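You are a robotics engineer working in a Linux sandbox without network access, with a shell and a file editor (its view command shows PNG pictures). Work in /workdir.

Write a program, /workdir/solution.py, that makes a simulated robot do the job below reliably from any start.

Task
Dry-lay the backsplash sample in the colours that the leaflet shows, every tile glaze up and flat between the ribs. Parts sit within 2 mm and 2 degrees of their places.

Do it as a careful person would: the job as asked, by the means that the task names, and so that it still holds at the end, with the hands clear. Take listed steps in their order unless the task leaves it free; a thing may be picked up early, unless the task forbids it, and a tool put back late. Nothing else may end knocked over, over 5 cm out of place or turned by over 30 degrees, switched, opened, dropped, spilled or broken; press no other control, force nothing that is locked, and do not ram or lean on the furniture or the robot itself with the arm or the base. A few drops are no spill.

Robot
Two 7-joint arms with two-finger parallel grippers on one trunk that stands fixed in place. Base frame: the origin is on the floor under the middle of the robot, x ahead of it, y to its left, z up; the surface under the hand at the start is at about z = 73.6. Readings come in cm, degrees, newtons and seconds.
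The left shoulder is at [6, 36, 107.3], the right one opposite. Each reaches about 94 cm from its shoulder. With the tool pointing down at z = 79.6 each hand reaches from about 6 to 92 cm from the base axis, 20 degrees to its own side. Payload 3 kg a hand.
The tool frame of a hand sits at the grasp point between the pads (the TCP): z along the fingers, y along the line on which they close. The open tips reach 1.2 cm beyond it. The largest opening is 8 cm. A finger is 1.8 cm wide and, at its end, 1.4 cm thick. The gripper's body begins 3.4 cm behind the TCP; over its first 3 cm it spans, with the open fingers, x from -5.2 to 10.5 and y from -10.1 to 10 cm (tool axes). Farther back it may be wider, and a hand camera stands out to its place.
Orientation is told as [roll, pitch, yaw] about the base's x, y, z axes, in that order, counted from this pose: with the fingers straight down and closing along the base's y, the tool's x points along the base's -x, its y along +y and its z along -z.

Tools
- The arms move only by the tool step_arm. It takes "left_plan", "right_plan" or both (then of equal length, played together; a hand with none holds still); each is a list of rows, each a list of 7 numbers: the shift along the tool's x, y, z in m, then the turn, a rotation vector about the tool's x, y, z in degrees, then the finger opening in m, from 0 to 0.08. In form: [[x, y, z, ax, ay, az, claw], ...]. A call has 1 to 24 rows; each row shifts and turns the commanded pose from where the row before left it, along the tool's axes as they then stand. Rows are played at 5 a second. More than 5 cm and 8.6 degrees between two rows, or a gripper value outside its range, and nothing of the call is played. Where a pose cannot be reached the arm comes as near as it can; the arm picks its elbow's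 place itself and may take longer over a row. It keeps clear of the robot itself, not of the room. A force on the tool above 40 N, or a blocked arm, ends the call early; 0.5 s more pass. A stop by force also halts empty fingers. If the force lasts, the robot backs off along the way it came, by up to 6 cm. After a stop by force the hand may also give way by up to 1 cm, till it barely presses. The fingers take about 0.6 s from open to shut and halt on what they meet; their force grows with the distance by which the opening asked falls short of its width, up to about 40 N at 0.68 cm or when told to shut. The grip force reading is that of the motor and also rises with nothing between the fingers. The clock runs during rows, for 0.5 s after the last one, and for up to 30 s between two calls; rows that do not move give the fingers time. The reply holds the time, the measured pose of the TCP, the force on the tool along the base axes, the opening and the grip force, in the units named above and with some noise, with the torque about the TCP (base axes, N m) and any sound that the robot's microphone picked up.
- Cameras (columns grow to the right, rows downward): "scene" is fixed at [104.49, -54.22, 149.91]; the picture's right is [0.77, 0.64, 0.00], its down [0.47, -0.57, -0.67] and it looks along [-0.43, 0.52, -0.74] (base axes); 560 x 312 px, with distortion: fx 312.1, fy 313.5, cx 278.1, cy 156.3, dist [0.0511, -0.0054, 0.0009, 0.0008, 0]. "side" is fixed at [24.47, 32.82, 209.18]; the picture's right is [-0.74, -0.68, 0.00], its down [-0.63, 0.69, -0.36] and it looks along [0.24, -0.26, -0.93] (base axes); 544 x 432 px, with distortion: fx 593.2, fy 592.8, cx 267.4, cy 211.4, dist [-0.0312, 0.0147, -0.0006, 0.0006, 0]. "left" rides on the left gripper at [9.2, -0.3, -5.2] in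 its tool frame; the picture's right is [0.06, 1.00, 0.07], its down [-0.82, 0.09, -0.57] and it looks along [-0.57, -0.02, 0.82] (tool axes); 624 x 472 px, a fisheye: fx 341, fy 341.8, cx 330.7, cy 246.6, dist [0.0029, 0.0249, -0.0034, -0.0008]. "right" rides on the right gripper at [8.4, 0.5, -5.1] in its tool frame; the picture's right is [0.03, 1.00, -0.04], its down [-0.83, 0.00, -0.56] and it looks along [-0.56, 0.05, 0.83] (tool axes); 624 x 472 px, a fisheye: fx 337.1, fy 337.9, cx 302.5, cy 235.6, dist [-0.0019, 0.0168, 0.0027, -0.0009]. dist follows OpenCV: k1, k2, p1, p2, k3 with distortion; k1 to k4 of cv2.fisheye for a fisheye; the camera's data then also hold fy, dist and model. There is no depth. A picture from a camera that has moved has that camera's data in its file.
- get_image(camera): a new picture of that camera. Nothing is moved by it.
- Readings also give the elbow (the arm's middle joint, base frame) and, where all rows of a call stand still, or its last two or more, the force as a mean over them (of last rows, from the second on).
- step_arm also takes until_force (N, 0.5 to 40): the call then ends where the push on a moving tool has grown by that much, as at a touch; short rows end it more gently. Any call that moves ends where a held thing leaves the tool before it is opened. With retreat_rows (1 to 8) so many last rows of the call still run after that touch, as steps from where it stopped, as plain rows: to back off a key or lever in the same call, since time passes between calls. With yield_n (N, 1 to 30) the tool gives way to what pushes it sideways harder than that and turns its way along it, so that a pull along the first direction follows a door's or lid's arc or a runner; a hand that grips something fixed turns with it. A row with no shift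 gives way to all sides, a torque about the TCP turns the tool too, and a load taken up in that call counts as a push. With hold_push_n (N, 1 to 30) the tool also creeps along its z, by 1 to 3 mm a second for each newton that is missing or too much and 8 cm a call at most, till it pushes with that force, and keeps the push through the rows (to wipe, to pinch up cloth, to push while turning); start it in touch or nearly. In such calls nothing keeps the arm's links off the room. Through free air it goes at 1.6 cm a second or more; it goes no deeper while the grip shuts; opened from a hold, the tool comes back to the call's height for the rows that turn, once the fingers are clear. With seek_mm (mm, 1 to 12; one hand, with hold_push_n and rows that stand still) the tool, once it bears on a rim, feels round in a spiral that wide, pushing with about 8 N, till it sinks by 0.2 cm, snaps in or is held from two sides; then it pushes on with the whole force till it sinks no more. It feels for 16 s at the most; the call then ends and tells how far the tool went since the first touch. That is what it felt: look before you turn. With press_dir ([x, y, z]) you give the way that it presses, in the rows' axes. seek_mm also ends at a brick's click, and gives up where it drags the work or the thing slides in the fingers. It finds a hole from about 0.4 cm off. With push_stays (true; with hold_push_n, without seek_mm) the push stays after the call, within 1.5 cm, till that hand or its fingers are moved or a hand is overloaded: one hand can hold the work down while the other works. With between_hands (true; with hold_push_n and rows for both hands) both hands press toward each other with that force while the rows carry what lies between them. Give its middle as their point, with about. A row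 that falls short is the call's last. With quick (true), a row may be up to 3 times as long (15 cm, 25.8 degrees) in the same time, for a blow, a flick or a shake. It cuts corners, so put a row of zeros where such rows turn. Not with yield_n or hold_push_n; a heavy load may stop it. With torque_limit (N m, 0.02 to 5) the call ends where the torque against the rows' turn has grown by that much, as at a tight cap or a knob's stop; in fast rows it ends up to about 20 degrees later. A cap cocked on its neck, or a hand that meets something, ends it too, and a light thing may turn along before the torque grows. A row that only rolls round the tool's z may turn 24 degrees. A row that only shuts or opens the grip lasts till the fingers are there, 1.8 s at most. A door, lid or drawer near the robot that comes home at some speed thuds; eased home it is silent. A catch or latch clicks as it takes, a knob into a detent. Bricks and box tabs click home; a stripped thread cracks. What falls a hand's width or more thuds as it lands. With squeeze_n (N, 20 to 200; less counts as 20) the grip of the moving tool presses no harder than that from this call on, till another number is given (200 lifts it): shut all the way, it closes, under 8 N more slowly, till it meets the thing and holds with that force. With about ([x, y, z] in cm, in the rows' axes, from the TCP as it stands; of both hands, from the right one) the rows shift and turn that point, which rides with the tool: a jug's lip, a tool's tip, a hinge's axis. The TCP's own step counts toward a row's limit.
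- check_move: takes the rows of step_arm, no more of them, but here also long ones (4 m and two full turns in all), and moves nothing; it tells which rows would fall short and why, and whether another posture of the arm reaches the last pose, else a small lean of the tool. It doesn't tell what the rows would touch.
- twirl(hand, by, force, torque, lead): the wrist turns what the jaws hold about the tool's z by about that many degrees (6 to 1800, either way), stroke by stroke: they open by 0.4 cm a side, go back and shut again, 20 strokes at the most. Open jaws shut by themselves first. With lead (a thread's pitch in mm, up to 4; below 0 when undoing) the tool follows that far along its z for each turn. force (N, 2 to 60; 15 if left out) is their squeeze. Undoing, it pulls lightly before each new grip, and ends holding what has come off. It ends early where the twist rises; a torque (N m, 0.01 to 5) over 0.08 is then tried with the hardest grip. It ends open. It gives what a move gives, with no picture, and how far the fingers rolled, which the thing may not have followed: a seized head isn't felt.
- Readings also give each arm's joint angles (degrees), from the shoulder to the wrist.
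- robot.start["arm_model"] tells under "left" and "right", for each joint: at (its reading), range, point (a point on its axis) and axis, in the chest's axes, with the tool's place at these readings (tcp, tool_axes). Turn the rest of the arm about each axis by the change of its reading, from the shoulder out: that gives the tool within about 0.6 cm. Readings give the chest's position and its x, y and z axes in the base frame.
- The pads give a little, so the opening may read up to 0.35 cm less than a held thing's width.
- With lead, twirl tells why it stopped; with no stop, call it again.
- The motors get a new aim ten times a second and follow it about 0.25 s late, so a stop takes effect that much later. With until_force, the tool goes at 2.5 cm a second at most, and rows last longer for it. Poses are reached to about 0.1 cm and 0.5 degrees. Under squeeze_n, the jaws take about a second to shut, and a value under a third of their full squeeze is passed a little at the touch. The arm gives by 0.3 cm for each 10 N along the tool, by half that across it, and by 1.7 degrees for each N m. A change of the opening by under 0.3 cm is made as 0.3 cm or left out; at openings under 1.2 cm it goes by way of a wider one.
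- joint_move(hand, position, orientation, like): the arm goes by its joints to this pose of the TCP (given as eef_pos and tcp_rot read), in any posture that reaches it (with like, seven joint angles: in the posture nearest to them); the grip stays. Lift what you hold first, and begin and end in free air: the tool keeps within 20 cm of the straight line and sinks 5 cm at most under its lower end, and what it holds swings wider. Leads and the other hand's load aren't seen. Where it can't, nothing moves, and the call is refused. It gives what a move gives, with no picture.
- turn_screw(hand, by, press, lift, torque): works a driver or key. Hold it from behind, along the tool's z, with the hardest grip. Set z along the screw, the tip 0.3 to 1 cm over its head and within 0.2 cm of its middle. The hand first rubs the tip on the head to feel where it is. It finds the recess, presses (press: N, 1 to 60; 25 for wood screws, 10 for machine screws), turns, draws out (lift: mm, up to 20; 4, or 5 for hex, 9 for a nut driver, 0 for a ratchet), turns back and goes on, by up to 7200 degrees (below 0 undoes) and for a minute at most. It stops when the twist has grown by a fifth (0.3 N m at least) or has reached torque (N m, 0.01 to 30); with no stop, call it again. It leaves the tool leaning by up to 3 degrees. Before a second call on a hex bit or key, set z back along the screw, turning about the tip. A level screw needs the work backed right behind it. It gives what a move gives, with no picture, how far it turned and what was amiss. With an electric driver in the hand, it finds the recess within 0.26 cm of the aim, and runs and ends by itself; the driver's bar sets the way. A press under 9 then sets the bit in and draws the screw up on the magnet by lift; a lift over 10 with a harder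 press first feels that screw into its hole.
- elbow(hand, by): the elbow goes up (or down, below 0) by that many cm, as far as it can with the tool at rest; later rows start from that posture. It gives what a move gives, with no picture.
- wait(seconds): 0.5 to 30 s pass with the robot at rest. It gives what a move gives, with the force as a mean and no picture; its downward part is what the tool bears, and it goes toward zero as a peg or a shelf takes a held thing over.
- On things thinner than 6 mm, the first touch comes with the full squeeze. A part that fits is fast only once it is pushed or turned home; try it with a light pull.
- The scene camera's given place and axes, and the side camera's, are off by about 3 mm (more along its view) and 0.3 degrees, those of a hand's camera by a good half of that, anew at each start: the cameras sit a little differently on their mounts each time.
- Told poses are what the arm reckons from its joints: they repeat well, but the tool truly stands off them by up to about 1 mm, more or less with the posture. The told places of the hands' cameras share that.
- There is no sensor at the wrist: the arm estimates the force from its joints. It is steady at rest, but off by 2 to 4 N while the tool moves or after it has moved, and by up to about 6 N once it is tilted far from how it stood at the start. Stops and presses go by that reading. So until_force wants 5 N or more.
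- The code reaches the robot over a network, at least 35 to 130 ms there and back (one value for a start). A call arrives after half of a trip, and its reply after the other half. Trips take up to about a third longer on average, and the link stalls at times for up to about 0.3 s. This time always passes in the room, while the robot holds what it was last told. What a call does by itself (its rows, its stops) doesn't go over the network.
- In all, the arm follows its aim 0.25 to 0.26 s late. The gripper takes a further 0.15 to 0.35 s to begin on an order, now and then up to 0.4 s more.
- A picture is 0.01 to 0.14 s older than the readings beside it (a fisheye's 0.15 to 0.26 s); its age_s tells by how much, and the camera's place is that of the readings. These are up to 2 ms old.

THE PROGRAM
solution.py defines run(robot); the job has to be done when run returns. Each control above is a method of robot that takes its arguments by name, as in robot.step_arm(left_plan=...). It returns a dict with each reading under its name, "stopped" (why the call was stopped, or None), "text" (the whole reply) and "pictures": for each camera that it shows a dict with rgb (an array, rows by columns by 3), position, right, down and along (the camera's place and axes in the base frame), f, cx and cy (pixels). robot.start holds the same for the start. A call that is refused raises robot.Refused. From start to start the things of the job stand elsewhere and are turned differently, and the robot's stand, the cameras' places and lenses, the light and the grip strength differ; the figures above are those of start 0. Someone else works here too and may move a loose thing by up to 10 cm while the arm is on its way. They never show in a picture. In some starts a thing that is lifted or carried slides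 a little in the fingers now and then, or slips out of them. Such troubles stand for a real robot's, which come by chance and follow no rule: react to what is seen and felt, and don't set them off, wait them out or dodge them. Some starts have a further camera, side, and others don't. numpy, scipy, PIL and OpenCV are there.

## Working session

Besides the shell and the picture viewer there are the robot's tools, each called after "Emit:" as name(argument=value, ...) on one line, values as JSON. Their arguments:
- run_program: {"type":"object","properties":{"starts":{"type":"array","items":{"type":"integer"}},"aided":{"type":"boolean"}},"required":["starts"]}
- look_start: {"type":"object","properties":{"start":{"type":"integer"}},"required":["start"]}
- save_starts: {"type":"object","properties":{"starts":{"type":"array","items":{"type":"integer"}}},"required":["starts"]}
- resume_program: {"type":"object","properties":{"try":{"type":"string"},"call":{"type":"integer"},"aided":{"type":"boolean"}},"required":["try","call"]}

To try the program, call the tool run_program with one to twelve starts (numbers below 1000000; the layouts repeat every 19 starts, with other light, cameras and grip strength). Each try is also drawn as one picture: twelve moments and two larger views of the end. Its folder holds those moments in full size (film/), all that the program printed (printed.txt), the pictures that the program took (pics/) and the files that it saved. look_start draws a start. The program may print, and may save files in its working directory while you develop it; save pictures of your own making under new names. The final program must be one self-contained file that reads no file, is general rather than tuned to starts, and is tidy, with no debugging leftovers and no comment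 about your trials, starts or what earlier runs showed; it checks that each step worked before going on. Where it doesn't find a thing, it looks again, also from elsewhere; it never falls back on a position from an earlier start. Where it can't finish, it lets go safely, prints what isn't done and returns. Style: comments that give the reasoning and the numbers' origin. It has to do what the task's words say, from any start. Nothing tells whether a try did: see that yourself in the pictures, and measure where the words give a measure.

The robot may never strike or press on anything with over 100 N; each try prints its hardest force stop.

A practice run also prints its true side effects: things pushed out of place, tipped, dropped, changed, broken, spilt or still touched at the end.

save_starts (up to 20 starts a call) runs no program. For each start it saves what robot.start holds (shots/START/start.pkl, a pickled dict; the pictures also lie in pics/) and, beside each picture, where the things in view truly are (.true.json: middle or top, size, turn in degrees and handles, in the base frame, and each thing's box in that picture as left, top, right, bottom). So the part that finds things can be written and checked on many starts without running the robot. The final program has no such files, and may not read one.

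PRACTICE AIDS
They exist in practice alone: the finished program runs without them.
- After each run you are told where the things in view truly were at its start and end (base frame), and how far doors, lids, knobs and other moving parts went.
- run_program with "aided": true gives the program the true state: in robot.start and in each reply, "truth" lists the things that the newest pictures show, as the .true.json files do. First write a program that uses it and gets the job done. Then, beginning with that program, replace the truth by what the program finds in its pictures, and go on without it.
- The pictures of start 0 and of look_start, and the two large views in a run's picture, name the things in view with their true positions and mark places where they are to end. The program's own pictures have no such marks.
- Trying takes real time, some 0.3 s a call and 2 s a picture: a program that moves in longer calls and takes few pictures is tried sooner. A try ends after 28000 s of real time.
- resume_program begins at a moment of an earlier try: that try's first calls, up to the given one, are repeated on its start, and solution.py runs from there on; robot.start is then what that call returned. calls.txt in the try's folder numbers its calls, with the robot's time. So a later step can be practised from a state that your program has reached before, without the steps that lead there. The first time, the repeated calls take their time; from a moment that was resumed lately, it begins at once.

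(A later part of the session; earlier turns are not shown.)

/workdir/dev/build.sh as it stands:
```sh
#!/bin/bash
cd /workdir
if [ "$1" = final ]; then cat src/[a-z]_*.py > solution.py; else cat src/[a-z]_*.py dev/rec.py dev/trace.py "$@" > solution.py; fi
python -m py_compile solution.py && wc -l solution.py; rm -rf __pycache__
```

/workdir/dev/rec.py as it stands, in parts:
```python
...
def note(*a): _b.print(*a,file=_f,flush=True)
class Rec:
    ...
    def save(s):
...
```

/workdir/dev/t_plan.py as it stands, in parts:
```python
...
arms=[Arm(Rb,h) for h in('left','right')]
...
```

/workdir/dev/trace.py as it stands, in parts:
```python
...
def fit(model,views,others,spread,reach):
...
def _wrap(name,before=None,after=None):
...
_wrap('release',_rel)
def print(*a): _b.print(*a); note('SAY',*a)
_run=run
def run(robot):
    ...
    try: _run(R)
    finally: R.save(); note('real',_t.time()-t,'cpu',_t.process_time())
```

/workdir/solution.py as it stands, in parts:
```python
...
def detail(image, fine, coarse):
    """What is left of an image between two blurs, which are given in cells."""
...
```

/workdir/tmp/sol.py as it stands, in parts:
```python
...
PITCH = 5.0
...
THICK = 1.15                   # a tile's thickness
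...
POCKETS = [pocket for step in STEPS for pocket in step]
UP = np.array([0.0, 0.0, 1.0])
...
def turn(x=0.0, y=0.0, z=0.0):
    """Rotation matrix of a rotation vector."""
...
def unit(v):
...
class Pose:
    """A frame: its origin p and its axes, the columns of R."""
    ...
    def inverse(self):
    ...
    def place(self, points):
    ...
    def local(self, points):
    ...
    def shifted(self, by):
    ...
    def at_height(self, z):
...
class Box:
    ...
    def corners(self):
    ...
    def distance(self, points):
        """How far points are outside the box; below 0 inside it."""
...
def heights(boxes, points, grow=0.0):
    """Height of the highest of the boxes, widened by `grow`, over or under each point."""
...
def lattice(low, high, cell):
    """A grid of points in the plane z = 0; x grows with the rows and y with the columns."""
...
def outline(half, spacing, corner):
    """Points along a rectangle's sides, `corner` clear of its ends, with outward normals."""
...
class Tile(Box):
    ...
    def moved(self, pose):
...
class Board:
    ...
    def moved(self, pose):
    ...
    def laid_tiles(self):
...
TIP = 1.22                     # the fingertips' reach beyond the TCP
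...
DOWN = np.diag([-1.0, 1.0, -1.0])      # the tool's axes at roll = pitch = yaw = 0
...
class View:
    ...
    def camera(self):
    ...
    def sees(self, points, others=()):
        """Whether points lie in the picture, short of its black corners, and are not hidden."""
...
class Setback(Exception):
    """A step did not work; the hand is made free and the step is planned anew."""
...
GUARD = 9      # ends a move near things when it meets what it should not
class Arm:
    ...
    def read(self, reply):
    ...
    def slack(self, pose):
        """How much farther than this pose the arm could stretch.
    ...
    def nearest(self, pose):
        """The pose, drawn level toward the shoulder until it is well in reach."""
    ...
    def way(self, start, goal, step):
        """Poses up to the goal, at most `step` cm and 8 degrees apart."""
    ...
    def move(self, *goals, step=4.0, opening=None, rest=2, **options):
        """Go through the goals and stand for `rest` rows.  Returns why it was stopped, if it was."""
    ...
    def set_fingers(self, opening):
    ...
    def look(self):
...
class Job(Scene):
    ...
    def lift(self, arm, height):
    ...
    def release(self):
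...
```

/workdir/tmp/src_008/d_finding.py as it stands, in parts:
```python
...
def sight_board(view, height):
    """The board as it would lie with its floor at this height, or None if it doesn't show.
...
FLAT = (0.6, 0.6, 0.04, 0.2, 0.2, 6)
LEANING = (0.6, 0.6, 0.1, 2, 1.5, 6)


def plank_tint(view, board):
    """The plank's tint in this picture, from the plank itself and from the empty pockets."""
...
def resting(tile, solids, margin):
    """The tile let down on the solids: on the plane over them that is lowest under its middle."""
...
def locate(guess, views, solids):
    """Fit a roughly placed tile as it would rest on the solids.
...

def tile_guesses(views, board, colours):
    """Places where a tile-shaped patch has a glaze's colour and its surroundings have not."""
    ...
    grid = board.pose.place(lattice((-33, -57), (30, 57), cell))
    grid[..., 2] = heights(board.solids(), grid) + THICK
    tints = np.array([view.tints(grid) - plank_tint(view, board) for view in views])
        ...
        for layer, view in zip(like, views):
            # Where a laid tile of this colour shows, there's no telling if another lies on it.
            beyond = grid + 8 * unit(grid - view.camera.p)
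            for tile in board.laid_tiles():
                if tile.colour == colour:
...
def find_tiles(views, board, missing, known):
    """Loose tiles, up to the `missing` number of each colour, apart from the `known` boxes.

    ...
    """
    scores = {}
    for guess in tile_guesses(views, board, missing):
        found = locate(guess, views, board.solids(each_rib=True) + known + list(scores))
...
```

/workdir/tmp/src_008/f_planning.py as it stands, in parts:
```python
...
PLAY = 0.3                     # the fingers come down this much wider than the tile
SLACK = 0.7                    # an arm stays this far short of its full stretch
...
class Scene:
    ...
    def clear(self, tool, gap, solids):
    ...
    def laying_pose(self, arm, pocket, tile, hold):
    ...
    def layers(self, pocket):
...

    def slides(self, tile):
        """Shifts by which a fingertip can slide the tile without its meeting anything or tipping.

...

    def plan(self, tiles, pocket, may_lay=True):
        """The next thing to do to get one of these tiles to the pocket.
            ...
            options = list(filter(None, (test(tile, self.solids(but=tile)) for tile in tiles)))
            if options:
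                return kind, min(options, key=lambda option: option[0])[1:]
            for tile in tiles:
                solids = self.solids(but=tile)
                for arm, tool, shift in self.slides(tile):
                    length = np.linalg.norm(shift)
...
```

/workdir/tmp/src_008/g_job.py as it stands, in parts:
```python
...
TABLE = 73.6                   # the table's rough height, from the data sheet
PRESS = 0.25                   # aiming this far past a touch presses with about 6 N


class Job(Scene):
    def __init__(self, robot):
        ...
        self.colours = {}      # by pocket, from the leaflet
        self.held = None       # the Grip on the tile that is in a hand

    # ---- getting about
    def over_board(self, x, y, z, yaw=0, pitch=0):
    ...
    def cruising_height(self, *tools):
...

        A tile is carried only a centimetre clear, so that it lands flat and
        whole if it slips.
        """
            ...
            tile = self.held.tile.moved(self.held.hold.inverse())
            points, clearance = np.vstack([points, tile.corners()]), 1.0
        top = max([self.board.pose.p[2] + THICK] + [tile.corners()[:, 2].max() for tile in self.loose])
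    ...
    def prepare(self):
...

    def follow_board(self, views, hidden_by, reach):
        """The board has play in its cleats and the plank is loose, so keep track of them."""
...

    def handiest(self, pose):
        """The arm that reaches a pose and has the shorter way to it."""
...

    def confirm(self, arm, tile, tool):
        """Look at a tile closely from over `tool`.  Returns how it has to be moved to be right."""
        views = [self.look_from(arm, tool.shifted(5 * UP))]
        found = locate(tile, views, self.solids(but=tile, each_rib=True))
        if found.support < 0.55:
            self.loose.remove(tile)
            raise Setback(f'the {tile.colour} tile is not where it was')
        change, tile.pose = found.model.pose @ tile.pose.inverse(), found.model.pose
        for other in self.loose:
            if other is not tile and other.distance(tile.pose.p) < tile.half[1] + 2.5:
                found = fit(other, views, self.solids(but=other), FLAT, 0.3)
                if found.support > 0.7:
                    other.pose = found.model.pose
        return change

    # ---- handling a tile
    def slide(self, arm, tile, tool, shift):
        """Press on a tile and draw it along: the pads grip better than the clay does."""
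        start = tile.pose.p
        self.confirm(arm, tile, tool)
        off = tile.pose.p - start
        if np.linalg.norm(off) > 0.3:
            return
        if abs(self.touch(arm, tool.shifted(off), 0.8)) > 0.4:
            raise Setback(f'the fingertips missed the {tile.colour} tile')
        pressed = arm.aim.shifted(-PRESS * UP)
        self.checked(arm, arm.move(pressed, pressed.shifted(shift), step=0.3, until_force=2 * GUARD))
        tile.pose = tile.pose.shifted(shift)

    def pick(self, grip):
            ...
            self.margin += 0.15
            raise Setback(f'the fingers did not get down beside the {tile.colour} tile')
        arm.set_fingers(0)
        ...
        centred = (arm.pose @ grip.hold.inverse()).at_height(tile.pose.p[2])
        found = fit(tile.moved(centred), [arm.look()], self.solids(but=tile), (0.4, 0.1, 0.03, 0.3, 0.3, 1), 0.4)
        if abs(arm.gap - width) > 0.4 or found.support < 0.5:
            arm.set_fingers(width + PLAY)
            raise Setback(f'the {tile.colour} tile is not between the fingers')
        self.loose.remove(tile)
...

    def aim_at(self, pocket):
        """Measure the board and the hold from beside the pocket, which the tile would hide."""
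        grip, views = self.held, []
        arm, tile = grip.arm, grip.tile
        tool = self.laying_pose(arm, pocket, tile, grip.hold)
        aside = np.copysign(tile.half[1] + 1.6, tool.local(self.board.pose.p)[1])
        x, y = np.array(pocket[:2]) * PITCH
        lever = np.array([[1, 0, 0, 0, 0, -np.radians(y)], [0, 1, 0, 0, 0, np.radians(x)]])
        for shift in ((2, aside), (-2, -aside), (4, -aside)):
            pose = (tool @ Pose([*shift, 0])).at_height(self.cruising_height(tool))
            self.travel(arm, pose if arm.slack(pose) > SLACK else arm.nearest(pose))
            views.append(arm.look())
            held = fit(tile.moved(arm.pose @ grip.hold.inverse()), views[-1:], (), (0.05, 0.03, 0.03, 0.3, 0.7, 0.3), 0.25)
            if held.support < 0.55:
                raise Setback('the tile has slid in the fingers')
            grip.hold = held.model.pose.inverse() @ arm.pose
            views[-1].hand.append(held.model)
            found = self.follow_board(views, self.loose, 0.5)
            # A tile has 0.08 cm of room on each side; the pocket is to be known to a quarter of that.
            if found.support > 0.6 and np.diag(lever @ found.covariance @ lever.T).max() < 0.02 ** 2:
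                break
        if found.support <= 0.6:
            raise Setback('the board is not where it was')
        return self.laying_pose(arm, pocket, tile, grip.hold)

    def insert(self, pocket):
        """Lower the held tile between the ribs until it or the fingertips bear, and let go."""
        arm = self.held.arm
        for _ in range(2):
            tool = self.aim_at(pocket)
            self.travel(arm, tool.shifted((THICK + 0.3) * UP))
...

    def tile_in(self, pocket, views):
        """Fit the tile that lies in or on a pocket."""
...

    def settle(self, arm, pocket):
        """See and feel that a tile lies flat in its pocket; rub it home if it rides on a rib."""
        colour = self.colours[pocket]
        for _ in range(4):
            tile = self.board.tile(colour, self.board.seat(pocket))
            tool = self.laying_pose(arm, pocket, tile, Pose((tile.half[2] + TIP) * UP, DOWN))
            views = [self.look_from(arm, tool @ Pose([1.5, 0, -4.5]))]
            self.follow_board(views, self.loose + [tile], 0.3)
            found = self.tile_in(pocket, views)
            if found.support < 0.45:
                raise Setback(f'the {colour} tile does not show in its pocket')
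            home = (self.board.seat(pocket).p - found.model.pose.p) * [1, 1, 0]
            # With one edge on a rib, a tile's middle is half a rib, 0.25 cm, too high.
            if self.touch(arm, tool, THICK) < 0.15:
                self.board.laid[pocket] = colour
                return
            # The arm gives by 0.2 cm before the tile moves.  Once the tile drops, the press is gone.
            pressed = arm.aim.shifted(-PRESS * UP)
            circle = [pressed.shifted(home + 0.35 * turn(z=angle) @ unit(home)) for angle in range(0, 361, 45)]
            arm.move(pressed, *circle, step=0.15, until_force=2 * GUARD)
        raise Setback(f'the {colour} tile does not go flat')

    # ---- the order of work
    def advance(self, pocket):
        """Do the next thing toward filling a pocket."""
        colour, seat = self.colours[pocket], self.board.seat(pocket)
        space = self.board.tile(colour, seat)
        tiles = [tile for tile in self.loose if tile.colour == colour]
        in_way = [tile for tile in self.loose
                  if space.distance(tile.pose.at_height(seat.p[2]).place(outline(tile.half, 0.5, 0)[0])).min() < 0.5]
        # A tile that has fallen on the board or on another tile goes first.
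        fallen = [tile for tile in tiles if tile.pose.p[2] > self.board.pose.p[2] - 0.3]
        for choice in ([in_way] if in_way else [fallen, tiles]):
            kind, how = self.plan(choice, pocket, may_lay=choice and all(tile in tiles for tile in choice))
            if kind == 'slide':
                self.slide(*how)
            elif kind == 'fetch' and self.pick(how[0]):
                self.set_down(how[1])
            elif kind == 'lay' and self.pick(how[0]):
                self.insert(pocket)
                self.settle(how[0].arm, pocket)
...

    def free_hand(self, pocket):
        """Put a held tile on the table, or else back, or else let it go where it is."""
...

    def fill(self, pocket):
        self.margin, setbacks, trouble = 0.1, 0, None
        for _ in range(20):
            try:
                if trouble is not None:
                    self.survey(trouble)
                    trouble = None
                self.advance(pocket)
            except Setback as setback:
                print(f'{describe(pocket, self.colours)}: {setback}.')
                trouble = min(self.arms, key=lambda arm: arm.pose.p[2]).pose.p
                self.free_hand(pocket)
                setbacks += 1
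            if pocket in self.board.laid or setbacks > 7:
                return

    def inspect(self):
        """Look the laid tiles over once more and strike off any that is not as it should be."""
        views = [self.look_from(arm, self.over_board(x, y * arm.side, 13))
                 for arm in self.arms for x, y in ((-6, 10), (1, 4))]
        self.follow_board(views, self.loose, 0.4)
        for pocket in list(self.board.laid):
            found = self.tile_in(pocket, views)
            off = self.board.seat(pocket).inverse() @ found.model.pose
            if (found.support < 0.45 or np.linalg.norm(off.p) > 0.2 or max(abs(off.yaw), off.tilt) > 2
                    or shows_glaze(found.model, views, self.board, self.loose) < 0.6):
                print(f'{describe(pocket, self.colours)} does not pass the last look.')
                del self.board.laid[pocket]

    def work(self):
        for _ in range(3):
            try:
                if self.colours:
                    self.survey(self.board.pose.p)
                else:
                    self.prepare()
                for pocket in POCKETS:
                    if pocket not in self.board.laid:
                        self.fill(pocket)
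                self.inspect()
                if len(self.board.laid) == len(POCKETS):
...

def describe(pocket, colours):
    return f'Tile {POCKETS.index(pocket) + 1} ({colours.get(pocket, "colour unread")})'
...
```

```bash
cd /workdir && python - <<'EOF'
def sub(p,a,b,new):
    s=open(p).read(); i=s.index(a); j=s.index(b,i) if b else len(s); open(p,'w').write(s[:i]+new+s[j:])
def rep(p,a,b):
    s=open(p).read(); assert s.count(a)==1,(a,s.count(a)); open(p,'w').write(s.replace(a,b))
open('dev/ed.py','w').write('''def sub(p,a,b,new):
    s=open(p).read(); i=s.index(a); j=s.index(b,i) if b else len(s); open(p,'w').write(s[:i]+new+s[j:])
def rep(p,a,b):
    s=open(p).read(); assert s.count(a)==1,(a,s.count(a)); open(p,'w').write(s.replace(a,b))
A,B,C,D,E,F,G=['/workdir/src/'+n+'.py' for n in 'a_geometry b_things c_vision d_finding e_arm f_planning g_job'.split()]
''')
D,F,G='src/d_finding.py','src/f_planning.py','src/g_job.py'
rep(D,'def tile_guesses(views, board, colours):','def tile_guesses(views, board, colours, known):')
rep(D,"heights(board.solids(), grid) + THICK","heights(board.solids() + known, grid) + THICK")
rep(D,"""            # Where a laid tile of this colour shows, there's no telling if another lies on it.
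            beyond = grid + 8 * unit(grid - view.camera.p)
            for tile in board.laid_tiles():""","""            # Where a known tile of this colour shows, there's no telling if another lies on it.
            beyond = grid + 8 * unit(grid - view.camera.p)
            for tile in board.laid_tiles() + known:""")
rep(D,"in tile_guesses(views, board, missing):","in tile_guesses(views, board, missing, known):")
rep(D,"apart from the `known` boxes.","apart from the `known` ones.")

sub(F,"    def slides(self, tile):","    def plan(self","""    def slid(self, tile, way):
        \"\"\"The tile as it would lie after each centimetre of a slide.

        The slide ends before a side meets something, and before more than a
        quarter of the tile stands out over an edge.
        \"\"\"
        ground, solids = self.solids(but=tile), self.solids(but=tile, each_rib=True)
        rim, normals = outline(tile.half, 0.25, 0)
        front = rim[normals @ tile.pose.R.T @ way > 0.1] - tile.half[2] * UP
        core = tile.pose.place(outline(tile.half * 0.5, 2, 0)[0])
        level = heights(ground, core).min()
        for length in range(1, 15):
            near = [box for box in solids if box.distance(tile.pose.p) < tile.half[0] + 3]
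            climb = max(0, -way @ tile.pose.R[:, 2]) * UP
            ahead = tile.pose.place(front) + np.linspace(0.2, 1, 5)[:, None, None] * (way + climb)
            if ((heights(near, ahead, 0.15) > ahead[..., 2] + 0.25).any()
                    or heights(ground, core + length * way).min() < level - 0.1):
                return
            tile = resting(tile.moved(tile.pose.shifted(way)), near, 0.15)
            yield tile

    def slides(self, tile, longest):
        \"\"\"The slides that a fingertip can make, the shortest first: (arm, tool, the tile afterwards).\"\"\"
        solids = self.solids(but=tile)
        presses = [(arm, tool) for arm, tool in self.pressing_poses(tile)
                   if arm.slack(tool) > SLACK and self.clear(tool, 0, solids)]
        courses = [self.slid(tile, turn(z=angle)[:, 0]) for angle in self.board.pose.yaw + np.arange(0, 360, 22.5)]
        for ends in itertools.islice(itertools.zip_longest(*courses), longest if presses else 0):
            for after in filter(None, ends):
                for arm, tool in presses:
                    end = tool.shifted(after.pose.p - tile.pose.p)
                    if arm.slack(end) > SLACK and self.clear(end, 0, solids):
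                        yield arm, tool, after
                        break

""")
sub(F,"                for arm, tool, shift in self.slides(tile):","            if options:\n                return 'slide'","""                for arm, tool, after in self.slides(tile, longest):
                    shift = after.pose.p - tile.pose.p
                    # A slide may fall a little short, so it has to serve 0.4 cm before its end too.
                    if test(after, solids) and test(after.moved(after.pose.shifted(-0.4 * unit(shift))), solids):
                        options.append((np.linalg.norm(shift), arm, tile, tool, shift))
                        break
""")

sub(G,"    def follow_board(","    def handiest(","""    def follow_board(self, views, guesses=()):
        \"\"\"Keep track of the board, which has play in its cleats on a plank that lies loose.

        It is sought close by first, then farther off and at the guessed poses.
        The right pose has a support over 0.8; a pitch off, 0.7 still fits.
        \"\"\"
        board, fits = self.board, []
        for pose, reach in [(board.pose, 0.25)] + [(pose, 0.8) for pose in (board.pose, *guesses)]:
            guess = board.moved(pose.at_height(board.pose.p[2]))
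            spread = (reach / 2, reach / 2, 0.05, 0.05, 0.05, 1.5 * reach)
            fits.append(fit(guess, views, guess.laid_tiles() + self.loose, spread, reach))
            if fits[-1].support > 0.77 and fits[-1].count > 100 * reach:
                pose = fits[-1].model.pose
                self.board = board.moved(Pose(pose.p, turn(z=pose.yaw)).at_height(board.pose.p[2]))
                return fits[-1]
        return fits[0]

    def survey(self, near=None):
        \"\"\"Look round, first `near` a point, until every tile that is still needed is found.\"\"\"
        spots = [(x, y * side) for ring in (((-3, 27), (5, 11)), ((-11, 7), (8, 33), (-22, 10)), ((-16, 31), (0, 44)))
                 for side in (1, -1) for x, y in ring]
        if near is not None:   # the camera looks at the table about 6 cm ahead of the TCP
            x, y, _ = self.board.pose.local(near)
            spots = [(min(x - 2, 10), y + 5), (min(x - 9, 4), y - 5)] + \\
                sorted(spots, key=lambda spot: np.hypot(spot[0] + 6 - x, spot[1] - y))
        needed = Counter(colour for pocket, colour in self.colours.items() if pocket not in self.board.laid)
        views, before = [], self.loose
        for x, y in spots:
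            pose = self.over_board(x, y, 15 if near is not None and len(views) < 2 else 23)
            views.append(self.look_from(self.handiest(pose), pose))
            if len(views) % 2:
                continue
            if self.follow_board(views).support < 0.55:
                sighted = (sight_board(view, self.board.pose.p[2]) for view in views[-2:])
                self.follow_board(views, [board.pose for board in sighted if board])
            # A tile that shows only in part may lie under a fallen one.  If that
            # doesn't lead to the missing tiles, it is taken to have moved.
            least = 0.25 if len(views) <= 4 else 0.85
            kept = [tile for tile in before if not any(view.sees(tile.corners()).all() for view in views)
                    or shows_glaze(tile, views, self.board, self.solids(but=tile)) > least]
            missing = needed - Counter(tile.colour for tile in kept)
            self.loose = kept + find_tiles(views, self.board, missing, kept)
            if not needed - Counter(tile.colour for tile in self.loose):
                return

""")
sub(G,"    def confirm(","    # ---- handling a tile","""    def confirm(self, arm, tile, tool):
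        \"\"\"Measure a tile and its neighbours closely, from over the pose `tool`.\"\"\"
        views = [self.look_from(arm, tool.shifted(5 * UP))]
        found = locate(tile, views, self.solids(but=tile, each_rib=True))
        if found.support < 0.8:                # a glint or a shadow: look from farther back too
            views.append(self.look_from(arm, (tool @ Pose([4, 2, 0])).shifted(7 * UP)))
            found = locate(tile, views, self.solids(but=tile, each_rib=True))
        if found.support < 0.6:
            self.lose(tile, 'is not where it was')
        tile.pose = found.model.pose
        for other in self.loose:
            if other is not tile and other.distance(tile.pose.p) < tile.half[1] + 2.5:
                found = fit(other, views, self.solids(but=other), FLAT, 0.3)
                if found.support > 0.7:
                    other.pose = found.model.pose

    def lose(self, tile, why):
        \"\"\"Forget where a tile is, so that it is looked for afresh.\"\"\"
        self.loose.remove(tile)
        raise Setback(f'the {tile.colour} tile {why}')

""")
rep(G,"""            raise Setback(f'the fingertips missed the {tile.colour} tile')""","""            self.lose(tile, 'is not under the fingertips')""")
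rep(G,"""        self.checked(arm, arm.move(pressed, pressed.shifted(shift), step=0.3, until_force=2 * GUARD))
""","""        if arm.move(pressed, pressed.shifted(shift), step=0.3, until_force=2 * GUARD):
            self.lose(tile, 'does not slide')
""")
rep(G,"""            raise Setback(f'the fingers did not get down beside the {tile.colour} tile')""","""            self.lose(tile, 'leaves the fingers no room')""")
rep(G,"""found.support < 0.5:
            arm.set_fingers(width + PLAY)
            raise Setback(f'the {tile.colour} tile is not between the fingers')""","""found.support < 0.6:
            arm.set_fingers(width + PLAY)
            self.lose(tile, 'is not between the fingers')""")
sub(G,"    def aim_at(","    def insert(","""    def aim_at(self, pocket):
        \"\"\"Measure the board and the hold from beside the pocket, which the tile would hide.

        The second and third looks are from over the pocket's far end, whose
        rib would else be behind the fingers.
        \"\"\"
        grip, views = self.held, []
        arm, tile = grip.arm, grip.tile
        tool = self.laying_pose(arm, pocket, tile, grip.hold)
        aside = np.copysign(tile.half[1] + 1.6, tool.local(self.board.pose.p)[1])
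        x, y = np.array(pocket[:2]) * PITCH
        lever = np.array([[1, 0, 0, 0, 0, -np.radians(y)], [0, 1, 0, 0, 0, np.radians(x)]])
        for shift in ((2, aside), (-tile.half[0] - 1, -aside), (-tile.half[0] - 1, aside)):
            pose = (tool @ Pose([*shift, 0])).at_height(self.cruising_height(tool))
            self.travel(arm, pose if arm.slack(pose) > SLACK else arm.nearest(pose))
            views.append(arm.look())
            held = fit(tile.moved(arm.pose @ grip.hold.inverse()), views[-1:], (), HELD, 0.25)
            if held.support < 0.6:
                raise Setback('the tile has slid in the fingers')
            grip.hold = held.model.pose.inverse() @ arm.pose
            views[-1].hand.append(held.model)
            found = self.follow_board(views)
            # A tile has 0.08 cm of room on each side; the pocket is to be known to a quarter of that.
            if found.support > 0.77 and np.diag(lever @ found.covariance @ lever.T).max() < 0.02 ** 2:
                break
        if found.support < 0.55:
            raise Setback('the board is not where it was')
        return self.laying_pose(arm, pocket, tile, grip.hold)

""")
sub(G,"    def tile_in(","    def free_hand(","""    def settle(self, arm, pocket):
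        \"\"\"Feel whether a tile lies flat in this pocket, and rub it home if it rides on a rib.\"\"\"
        tile = self.board.tile(self.colours[pocket], self.board.seat(pocket))
        tool = self.laying_pose(arm, pocket, tile, Pose((tile.half[2] + TIP) * UP, DOWN))
        rise = self.touch(arm, tool, THICK + 0.3)
        # The arm gives by 0.2 cm before the tile moves.  Once the tile drops, the press is gone.
        for radius in (0.4, 0.6, 0.8):
            if rise < SEATED:
                break
            pressed = arm.aim.shifted(-PRESS * UP)
            circle = [pressed.shifted(radius * turn(z=angle)[:, 0]) for angle in range(0, 391, 30)]
            arm.move(pressed, *circle, pressed, step=0.25, until_force=2 * GUARD)
            rise = self.touch(arm, tool, THICK + 0.3)
        if abs(rise) < SEATED:
            self.board.laid[pocket] = tile.colour
        return pocket in self.board.laid

    # ---- the order of work
    def advance(self, pocket):
        \"\"\"Do the next thing toward filling a pocket.\"\"\"
        colour, seat = self.colours[pocket], self.board.seat(pocket)
        space = self.board.tile(colour, seat)
        tiles = [tile for tile in self.loose if tile.colour == colour]
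        for tile in tiles:     # one that has all but fallen into place needs no new grip
            if space.distance(tile.corners()).max() < 0.8 and self.settle(self.layers(pocket)[0], pocket):
                return self.loose.remove(tile)
        floor = seat.place(lattice(-space.half[:2], space.half[:2], 0.3))
        in_way = [tile for tile in self.loose if heights([tile], floor).any()]
        # A tile that has fallen on the board or on another tile goes first.
        fallen = [tile for tile in tiles if tile.pose.p[2] > self.board.pose.p[2] - 0.3]
        for choice in ([in_way] if in_way else [fallen, tiles]):
            kind, how = self.plan(choice, pocket, may_lay=all(tile in tiles for tile in choice))
            if kind == 'slide':
                self.slide(*how)
            elif kind == 'fetch' and self.pick(how[0]):
                self.set_down(how[1])
            elif kind == 'lay' and self.pick(how[0]):
                self.insert(pocket)
                if not self.settle(how[0].arm, pocket):
                    raise Setback(f'the {colour} tile does not lie flat in its pocket')
            if kind:
                return
        self.loose = [tile for tile in self.loose if tile not in (in_way or tiles)]
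        raise Setback(f'no {colour} tile can be got at')

""")
sub(G,"    def fill(","def describe(","""    def fill(self, pocket):
        \"\"\"Work at a pocket until its tile is laid or the patience for it is used up.\"\"\"
        self.margin, trouble = 0.1, None
        limit = min(self.setbacks + 8, MOST_SETBACKS)
        for _ in range(20):
            if pocket in self.board.laid or self.setbacks >= limit:
                return
            try:
                if trouble is not None:
                    self.survey(trouble)
                    trouble = None
                self.advance(pocket)
            except Setback as setback:
                print(f'{describe(pocket, self.colours)}: {setback}.')
                trouble = min(self.arms, key=lambda arm: arm.pose.p[2]).pose.p
                self.free_hand(pocket)
                self.setbacks += 1

    def inspect(self):
        \"\"\"Look the laid tiles over once more, and feel for any whose glaze doesn't show.\"\"\"
        views = [self.look_from(arm, self.over_board(x, y * arm.side, 13))
                 for arm in self.arms for x, y in ((-6, 10), (1, 4))]
        self.follow_board(views)
        for pocket, tile in list(zip(self.board.laid, self.board.laid_tiles())):
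            if shows_glaze(tile, views, self.board, ()) < 0.8:
                del self.board.laid[pocket]
                if not self.settle(self.layers(pocket)[0], pocket):
                    print(f'{describe(pocket, self.colours)} is no longer in its pocket.')

    def work(self):
        for _ in range(3):
            try:
                if self.colours:
                    self.survey(self.board.pose.p)
                else:
                    self.prepare()
                for pocket in POCKETS:
                    self.fill(pocket)
                self.inspect()
                if len(self.board.laid) == len(POCKETS) or self.setbacks >= MOST_SETBACKS:
                    return
            except Setback as setback:
                print(f'Looking round: {setback}.')


""")
rep(G,"""presses with about 6 N
""","""presses with about 6 N
SEATED = 0.15                  # a touch errs by 0.05 cm; a rib lifts a tile's middle by 0.25 cm
MOST_SETBACKS = 40             # after so many, more trying would only do harm
""")
rep(G,"""that is in a hand
""","""that is in a hand
        self.setbacks = 0
""")
rep(G,"""        A tile is carried only a centimetre clear, so that it lands flat and
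        whole if it slips.""","""        A tile is carried low, so that it lands flat and whole if it slips,
        but with room for its ends to dip by 10 degrees.""")
rep(G,"np.vstack([points, tile.corners()]), 1.0","np.vstack([points, tile.corners()]), 0.3 + 0.17 * tile.half[0]")
rep(G,"(0.4, 0.1, 0.03, 0.3, 0.3, 1), 0.4)","GRIPPED, 0.4)")
rep(D,"""LEANING = (0.6, 0.6, 0.1, 2, 1.5, 6)
""","""LEANING = (0.6, 0.6, 0.1, 2, 1.5, 6)
GRIPPED = (0.4, 0.1, 0.03, 0.3, 0.3, 1)
HELD = (0.05, 0.03, 0.03, 0.3, 0.7, 0.3)
""")
s=open('dev/trace.py').read()
s=s.replace("def print(*a)","""_sg=shows_glaze
def shows_glaze(t,*a):
    r=_sg(t,*a)
    if _s._getframe(1).f_code.co_name=='inspect': note('  glaze',t.colour,'%.2f'%r)
    return r
_STATES=[]
def _state(s,tag,*more):
    b=s.board; _STATES.append(dict(tag=tag,call=len(s.arms[0].robot.log)-1,board=(b.pose.p,b.pose.R,b.scale,dict(b.laid)),loose=[(t.colour,t.pose.p,t.pose.R) for t in s.loose],colours=dict(s.colours),fixtures=[(f.pose.p,f.pose.R,f.half) for f in s.fixtures],arms=[(a.mount.copy(),a.offset.copy()) for a in s.arms],more=more))
_wrap('survey',lambda s,*a:_state(s,'survey',*a),lambda s,r,*a:_state(s,'surveyed'))
_wrap('advance',lambda s,p:_state(s,'advance',p))
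_wrap('inspect',lambda s:_state(s,'inspect'),lambda s,r:_state(s,'inspected'))
def print(*a)""")
s=s.replace("finally: R.save();","finally: R.save(); _pk.dump(_STATES,open('states.pkl','wb'));")
open('dev/trace.py','w').write(s)
EOF
cat dev/t_plan.py; time python dev/t_plan.py "[0,2,5,13,15]" 2>&1 | cut -c1-260
```

```text
import sys,time; sys.path.insert(0,'/workdir/dev')
from cache import *
WANT={(u,w):c for c,u,w in OLD}
class Rb: start=pickle.load(open('/workdir/shots/0/start.pkl','rb'))
arms=[Arm(Rb,h) for h in('left','right')]
for st in eval(sys.argv[1]):
    b,T=layout(st); t0=time.time()
    sheet=b.pose@Pose([22.2,0,-2.35],turn(y=-60))
    sc=Scene(arms); sc.board=b; sc.fixtures=[span_box(sheet,(0,-21,-3),(33,25,0))]; sc.loose=[resting(t,b.solids(),.5) for t in T]; out=[]
    for pk in POCKETS:
        col=WANT[pk[:2]]; s=col[0]+':'
        for _ in range(5):
            kind,a=sc.plan([t for t in sc.loose if t.colour==col],pk)
            if kind=='lay':
                g=a[0]; sc.loose.remove(g.tile); b.laid[pk]=col; o=np.hypot(*g.hold.p[:2]); s+=g.arm.name[0]+('%.1f'%o if o>.1 else ''); break
            if kind=='fetch': g,pl=a; r=g.hold.R[2]; s+='F%s(%.1f,r%d,p%d)'%(g.arm.name[0],np.hypot(*(g.hold@Pose(TIP*UP)).p[:2]),round(np.degrees(np.arcsin(r[1]))),round(np.degrees(np.arcsin(r[0])))); g.tile.pose=pl
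            elif kind=='slide': arm,t,tool,sh=a; t.pose=t.pose.shifted(sh); s+='S(%.0f,%.0f°)'%(np.linalg.norm(sh),tool.tilt)
            else: s+='!!!!!'; break
        out.append(s)
    print(st,' '.join(out),'t%.0f'%(time.time()-t0),flush=True)
0 b:l b:S(1,0°)r b:Fl(0.0,r6,p7)r y:l g:l w:l g:l w:r b:r g:r w:r g:l w:r r:l r:r t1
2 b:S(4,15°)l b:S(4,0°)r b:S(4,0°)l y:r g:l w:l g:l w:l b:l g:r w:r g:r w:r r:r r:l t2
5 b:S(1,0°)l b:S(3,0°)r b:S(4,10°)r y:r g:l w:l g:l w:r b:l g:r w:r g:S(1,0°)l w:r r:l r:r t2
13 b:Fr(0.8,r-6,p-14)l b:Fr(0.8,r-12,p14)r b:S(1,20°)Fl(0.8,r12,p7)r y:l g:l w:l g:l w:r b:r g:r w:r g:r w:l r:r r:S(4,15°)l t3
15 b:Fr(0.0,r-6,p0)l b:Fl(0.0,r0,p-14)r b:S(1,30°)Fr(2.4,r-6,p-14)r y:l g:l w:l g:r w:r b:r g:r w:r g:S(1,0°)l w:l r:r r:S(3,10°)l t3
real	0m10.343s
user	0m10.361s
sys	0m0.162s
```

```bash
cd /workdir && cat > dev/sum.sh <<'EOF'
#!/bin/bash
for d in /workdir/runs/$1*; do echo "== $(basename $d) $(tail -1 $d/calls.txt) $(grep '^real' $d/detail.txt 2>/dev/null| cut -c1-50)"; 
 [ -f $d/detail.txt ] && { echo "rises: $(grep 'touch settle' $d/detail.txt | awk '{printf "%s ",$4}')"; echo "glaze: $(grep '  glaze' $d/detail.txt | awk '{printf "%s ",$3}')"; grep -n SAY $d/detail.txt | cut -c1-120; } || cat $d/printed.txt; done
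EOF
chmod +x dev/sum.sh; dev/build.sh; grep -n watchdog solution.py; python -m pyflakes solution.py 2>&1 | head
```

```text
1496 solution.py
1436:            if len(s.log)>_MAXCALLS or _tm.time()-_T0>2400 or _tm.process_time()>900: raise RuntimeError('watchdog')
python3.13: No module named pyflakes
```

Emit:
run_program(starts=[1,3], aided=true)

```text
start 1: the program ran to its end; ended at 994 s after 623 calls; force stops 0; side effects: none; picture: runs/009_start1/film.png
truly, at the start (base frame, cm): black border tile middle [80.2, -13.1, 75.9], turned 76.0 degrees; black border tile middle [80.3, 2.3, 75.9], turned -80.0 degrees; black border tile middle [79.2, 12.7, 75.9], turned -136.0 degrees; green oblong tile middle [59.5, -30.6, 75.9], turned 31.0 degrees; white oblong tile middle [71.2, -28.0, 75.9], turned 174.0 degrees; yellow square tile middle [64.3, 33.7, 75.9], turned -94.0 degrees; white oblong tile middle [69.7, 20.3, 75.9], turned -177.0 degrees; green oblong tile middle [72.6, -21.1, 75.9], turned -9.0 degrees; white oblong tile middle [55.9, 27.6, 75.9], turned -175.0 degrees; green oblong tile middle [59.8, -22.5, 75.9], turned 9.0 degrees; blue square tile middle [64.8, -35.6, 75.9], turned 152.0 degrees; green oblong tile middle [58.0, 19.8, 75.9], turned 4.0 degrees; white oblong tile middle [68.3, 26.9, 75.9], turned -175.0 degrees; red border tile middle [80.5, -29.7, 75.9], turned 82.0 degrees; red border tile middle [77.9, 29.7, 75.9], turned 93.0 degrees; ribbed backer board middle [63.5, -0.8, 76.2], turned -87.0 degrees
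truly, at the end (base frame, cm): black border tile middle [72.2, -0.4, 77.1], turned 93.0 degrees; black border tile middle [72.7, -10.4, 77.1], turned -87.0 degrees; black border tile middle [71.7, 9.5, 77.1], turned 93.0 degrees; green oblong tile middle [61.6, -13.4, 77.1], turned 3.0 degrees; white oblong tile middle [68.9, -10.5, 77.1], turned -87.0 degrees; yellow square tile middle [63.1, 6.7, 77.1], turned -178.0 degrees; white oblong tile middle [65.4, 11.7, 77.1], turned -177.0 degrees; green oblong tile middle [66.1, -3.2, 77.1], turned 2.0 degrees; white oblong tile middle [60.8, 1.5, 77.1], turned -177.0 degrees; green oblong tile middle [58.0, 8.9, 77.1], turned 93.0 degrees; blue square tile middle [63.8, -8.2, 77.1], turned 93.0 degrees; green oblong tile middle [68.2, 4.5, 77.1], turned -87.0 degrees; white oblong tile middle [58.7, -6.0, 77.1], turned 93.0 degrees; red border tile middle [55.1, -8.7, 77.1], turned 93.0 degrees; red border tile middle [54.4, 6.3, 77.1], turned 93.0 degrees; orange crew t-shirt middle [65.6, -57.5, 78.6], its own corners (two of the hem, then the upper outer ends) [[56.3, -58.8, 74.5], [66.6, -55.6, 74.4], [58.2, -70.8, 75.4], [58.5, -51.9, 74.3]], the middle of its top edge [76.8, -60.1, 74.7], 12% lying open
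Tile 3 (black): the black tile is not where it was.
Tile 3 (black): the tile slipped out of the fingers.
Tile 9 (blue): the tile slipped out of the fingers.
Tile 9 (blue): the tile slipped out of the fingers.
Tile 12 (green): the tile slipped out of the fingers.
All tiles are laid and checked.

start 3: the program ran to its end; ended at 856 s after 540 calls; force stops 0; side effects: none; picture: runs/009_start3/film.png
truly, at the start (base frame, cm): black border tile middle [76.7, 4.1, 74.8], turned 66.0 degrees; black border tile middle [74.3, 14.6, 74.8], turned 77.0 degrees; black border tile middle [73.1, 25.5, 74.8], turned 85.0 degrees; green oblong tile middle [65.5, 34.5, 74.8], turned -176.0 degrees; white oblong tile middle [66.1, 41.4, 74.8], turned -163.0 degrees; yellow square tile middle [57.6, 47.0, 74.8], turned -98.0 degrees; white oblong tile middle [57.6, -13.4, 74.8], turned 178.0 degrees; green oblong tile middle [68.7, -12.4, 74.8], turned -176.0 degrees; white oblong tile middle [52.6, 40.5, 74.8], turned -176.0 degrees; green oblong tile middle [53.0, 33.6, 74.8], turned 19.0 degrees; blue square tile middle [61.4, -20.3, 74.8], turned -86.0 degrees; green oblong tile middle [68.2, -4.2, 74.8], turned 3.0 degrees; white oblong tile middle [54.6, -5.4, 74.8], turned -180.0 degrees; red border tile middle [76.6, -10.1, 74.8], turned 93.0 degrees; red border tile middle [73.7, 40.5, 74.8], turned 91.0 degrees; ribbed backer board middle [59.9, 14.0, 75.0], turned -86.0 degrees
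truly, at the end (base frame, cm): black border tile middle [69.0, 5.0, 75.9], turned 94.0 degrees; black border tile middle [68.3, 14.6, 75.9], turned 94.0 degrees; black border tile middle [67.6, 24.2, 75.9], turned 94.0 degrees; green oblong tile middle [64.4, 19.2, 75.9], turned 94.0 degrees; white oblong tile middle [55.5, 8.9, 75.9], turned 94.0 degrees; yellow square tile middle [59.3, 21.1, 75.9], turned -86.0 degrees; white oblong tile middle [65.4, 4.7, 75.9], turned -86.0 degrees; green oblong tile middle [62.5, 11.7, 75.9], turned -176.0 degrees; white oblong tile middle [61.5, 26.2, 75.9], turned -176.0 degrees; green oblong tile middle [54.5, 23.3, 75.9], turned -86.0 degrees; blue square tile middle [60.4, 6.8, 75.9], turned 4.0 degrees; green oblong tile middle [58.3, 1.8, 75.9], turned 4.0 degrees; white oblong tile middle [57.3, 16.2, 75.9], turned -176.0 degrees; red border tile middle [52.0, 6.3, 75.9], turned 94.0 degrees; red border tile middle [51.0, 20.6, 75.9], turned 94.0 degrees; orange crew t-shirt middle [62.9, -42.7, 77.5], its own corners (two of the hem, then the upper outer ends) [[53.6, -44.1, 73.4], [63.8, -40.8, 73.2], [55.8, -56.1, 74.3], [55.7, -37.2, 73.2]], the middle of its top edge [74.1, -45.1, 73.6], 12% lying open
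Tile 5 (green): the tile slipped out of the fingers.
Tile 13 (white): the tile slipped out of the fingers.
All tiles are laid and checked.
```

```bash
cd /workdir; dev/sum.sh 009; grep -B4 -A9 "SAY.*slipped" runs/009_start1/detail.txt | grep -E "stopped|ended|SAY|surveyed|left the" | cut -c1-170; grep -h "touch settle" runs/009_*/detail.txt | wc -l
```

```text
== 009_start1 623 994.4 s step_arm real 1048.811463356018 cpu 27.763248966
rises: -0.04 -0.00 -0.00 0.02 -0.02 -0.03 0.01 -0.01 -0.02 0.02 0.01 0.01 0.01 0.01 -0.00 
glaze: 1.00 1.00 1.00 1.00 1.00 1.00 1.00 0.98 1.00 1.00 1.00 1.00 0.93 1.00 1.00 
179:SAY Tile 3 (black): the black tile is not where it was.
211:SAY Tile 3 (black): the tile slipped out of the fingers.
490:SAY Tile 9 (blue): the tile slipped out of the fingers.
513:SAY Tile 9 (blue): the tile slipped out of the fingers.
651:SAY Tile 12 (green): the tile slipped out of the fingers.
856:SAY All tiles are laid and checked.
== 009_start3 540 855.7 s step_arm real 917.3077771663666 cpu 20.960790743
rises: 0.03 0.02 0.01 0.04 0.02 0.01 0.04 0.00 -0.01 0.00 -0.02 0.01 0.02 0.03 0.00 
glaze: 1.00 1.00 1.00 1.00 1.00 1.00 1.00 1.00 1.00 1.00 1.00 1.00 1.00 1.00 1.00 
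239:SAY Tile 5 (green): the tile slipped out of the fingers.
570:SAY Tile 13 (white): the tile slipped out of the fingers.
738:SAY All tiles are laid and checked.
    162 288.6 r 9 {} [72.53, -7.37, 80.98] [-0.2, 0.2, 93.6] F [-1.1, 0.2, -1.3] g 0.0 stopped in row 5 (right hand): the held thing left the tool; the commanded pose is 
SAY Tile 3 (black): the tile slipped out of the fingers.
    369 605.2 r 20 {} [63.8, -25.81, 80.36] [-0.1, -0.1, 43.5] F [0.0, 0.5, -1.0] g 0.19 stopped in row 7 (right hand): the held thing left the tool; the commanded pose i
SAY Tile 9 (blue): the tile slipped out of the fingers.
 surveyed 7 gre [ 72.52 -21.13  75.96] y171 t0; gre [ 59.53 -30.39  75.82] y31 t0; whi [68.37 26.99 75.88] y5 t0; whi [ 71.12 -27.96  75.95] y173 t0; red [77.91 29.64 75.
    383 625.9 r 17 {} [61.73, -5.83, 80.62] [-0.2, 0.1, 6.0] F [0.9, 1.0, -0.1] g 0.0 stopped in row 14 (right hand): the held thing left the tool; the commanded pose is 
SAY Tile 9 (blue): the tile slipped out of the fingers.
 surveyed 7 gre [ 72.52 -21.13  75.96] y171 t0; gre [ 59.46 -30.5   75.85] y31 t0; whi [68.37 26.99 75.88] y5 t0; whi [ 71.12 -27.96  75.95] y173 t0; red [77.91 29.64 75.
    483 776.5 r 15 {} [59.3, -14.74, 80.91] [0.2, -0.1, 9.9] F [-0.2, 2.4, -0.7] g 0.0 stopped in row 10 (right hand): the held thing left the tool; the commanded pose is
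SAY Tile 12 (green): the tile slipped out of the fingers.
 surveyed 4 whi [68.37 26.99 75.88] y5 t0; red [77.91 29.64 75.85] y93 t0; red [ 80.38 -29.78  75.89] y82 t0; gre [ 59.86 -18.09  76.67] y2 t24
30
```

View /workdir/runs/009_start1/film.png

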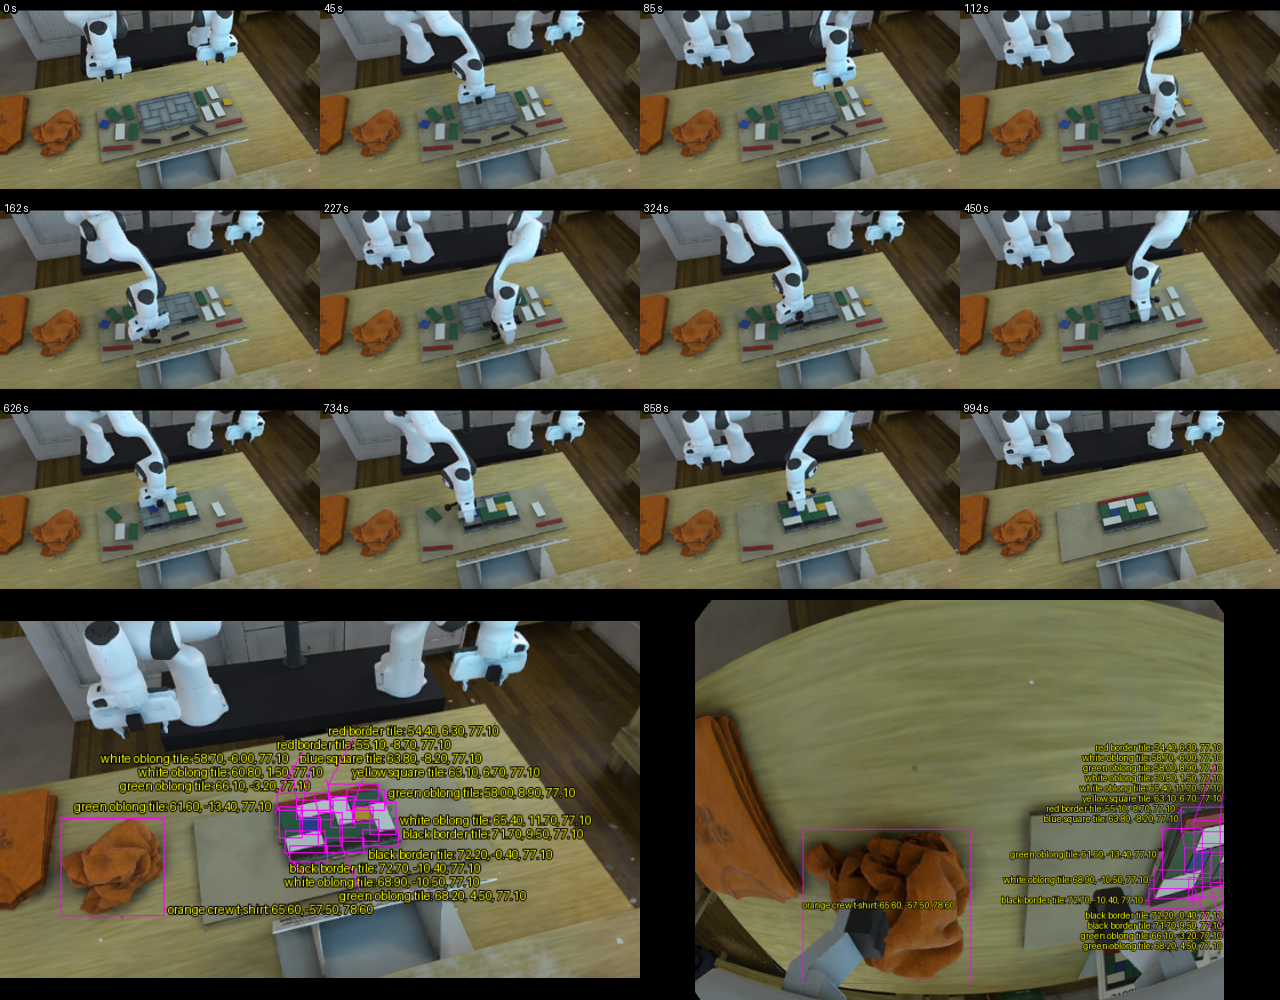

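```bash
cd /workdir && cat > dev/stress.py <<'EOF'


_ST=dict(rng=None,fresh=False,drops=Counter(),off=set(),pocket=None)
_DROPS,_OFFS=1,0.7
def _seed(s,p):
    _ST['pocket']=p
    if _ST['rng'] is None: _ST['rng']=np.random.default_rng(int(abs(s.board.pose.p.sum())*1e6)%2**31)
_wrap('fill',_seed)
_wrap('pick',None,lambda s,r,g:_ST.update(fresh=r))
_cross=Job.cross
def _cross2(s,arm,goal,opening=None):
    if s.held and s.held.arm is arm and _ST['fresh'] and _ST['drops'][_ST['pocket']]<_DROPS:
        _ST['fresh']=False; _ST['drops'][_ST['pocket']]+=1
        low=s.cruising_height(arm.aim,goal); s.lift(arm,low)
        a,e=arm.aim,goal.at_height(max(low,goal.p[2]))
        ab,eb=(p.shifted(-max(s.board.pose.local(p.p)[0]-10,0)*s.board.pose.R[:,0]) for p in(a,e))
        P=arm.way(a,ab,1)+arm.way(ab,eb,1)+arm.way(eb,e,1)
        k=int(_ST['rng'].uniform(.1,1)*len(P))
        s.checked(arm,arm.move(*P[:k:3],P[k],step=2,rest=0)); s.release(); raise Setback('INJECTED DROP')
    return _cross(s,arm,goal,opening)
Job.cross=_cross2
_aim=Job.aim_at
def aim_at(s,p):
    tool=_aim(s,p); r=_ST['rng']
    if p not in _ST['off']:
        _ST['off'].add(p)
        if r.random()<_OFFS:
            d=turn(z=r.uniform(0,360))[:,0]*r.uniform(.15,.35); y=r.uniform(-2,2); note('INJECT offset',d*10,'%.1f'%y)
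            tool=Pose(tool.p+d,turn(z=y)@tool.R)
    return tool
Job.aim_at=aim_at
_MAXCALLS=1500
EOF
python - <<'EOF'
s=open('/workdir/dev/trace.py').read()
s=s.replace("def print(*a)","""def _truth(s,r,*a):
    T=[]
    for n,k,L in s.arms[0].robot.log[::-1]:
        if n=='get_image':
            T+=[q for q in L.get('truth',[]) if q['name'].endswith('tile') and not any(np.linalg.norm(np.subtract(q['centre'],o['centre']))<.3 for o in T)]
            a=a+(0,)
            if len(a)>2: break
    for q in T:
        c=q['name'].split()[0]; own=[t for t in s.loose+s.board.laid_tiles() if t.colour==c]
        t=min(own,key=lambda t:np.linalg.norm(t.pose.p-q['centre'])) if own else None
        e=np.linalg.norm(t.pose.p-q['centre']) if t else 99
        if e>.35 or q['tilt']>1 or (t in s.loose and t.pose.p[2]>s.board.pose.p[2]-.3): note('TRUTH',c,s.board.pose.local(q['centre']),'yaw %.0f tilt %.0f'%(q['yaw'],q['tilt']),'| err %.2f'%e,'' if e>2 else 'yaw %.0f tilt %.0f'%(t.pose.yaw,t.pose.tilt))
_wrap('survey',None,_truth)
def print(*a)""")
open('/workdir/dev/trace.py','w').write(s)
s=open('/workdir/dev/rec.py').read().replace('>2400','>3600'); open('/workdir/dev/rec.py','w').write(s)
EOF
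dev/build.sh dev/stress.py
```

```text
1541 solution.py
```

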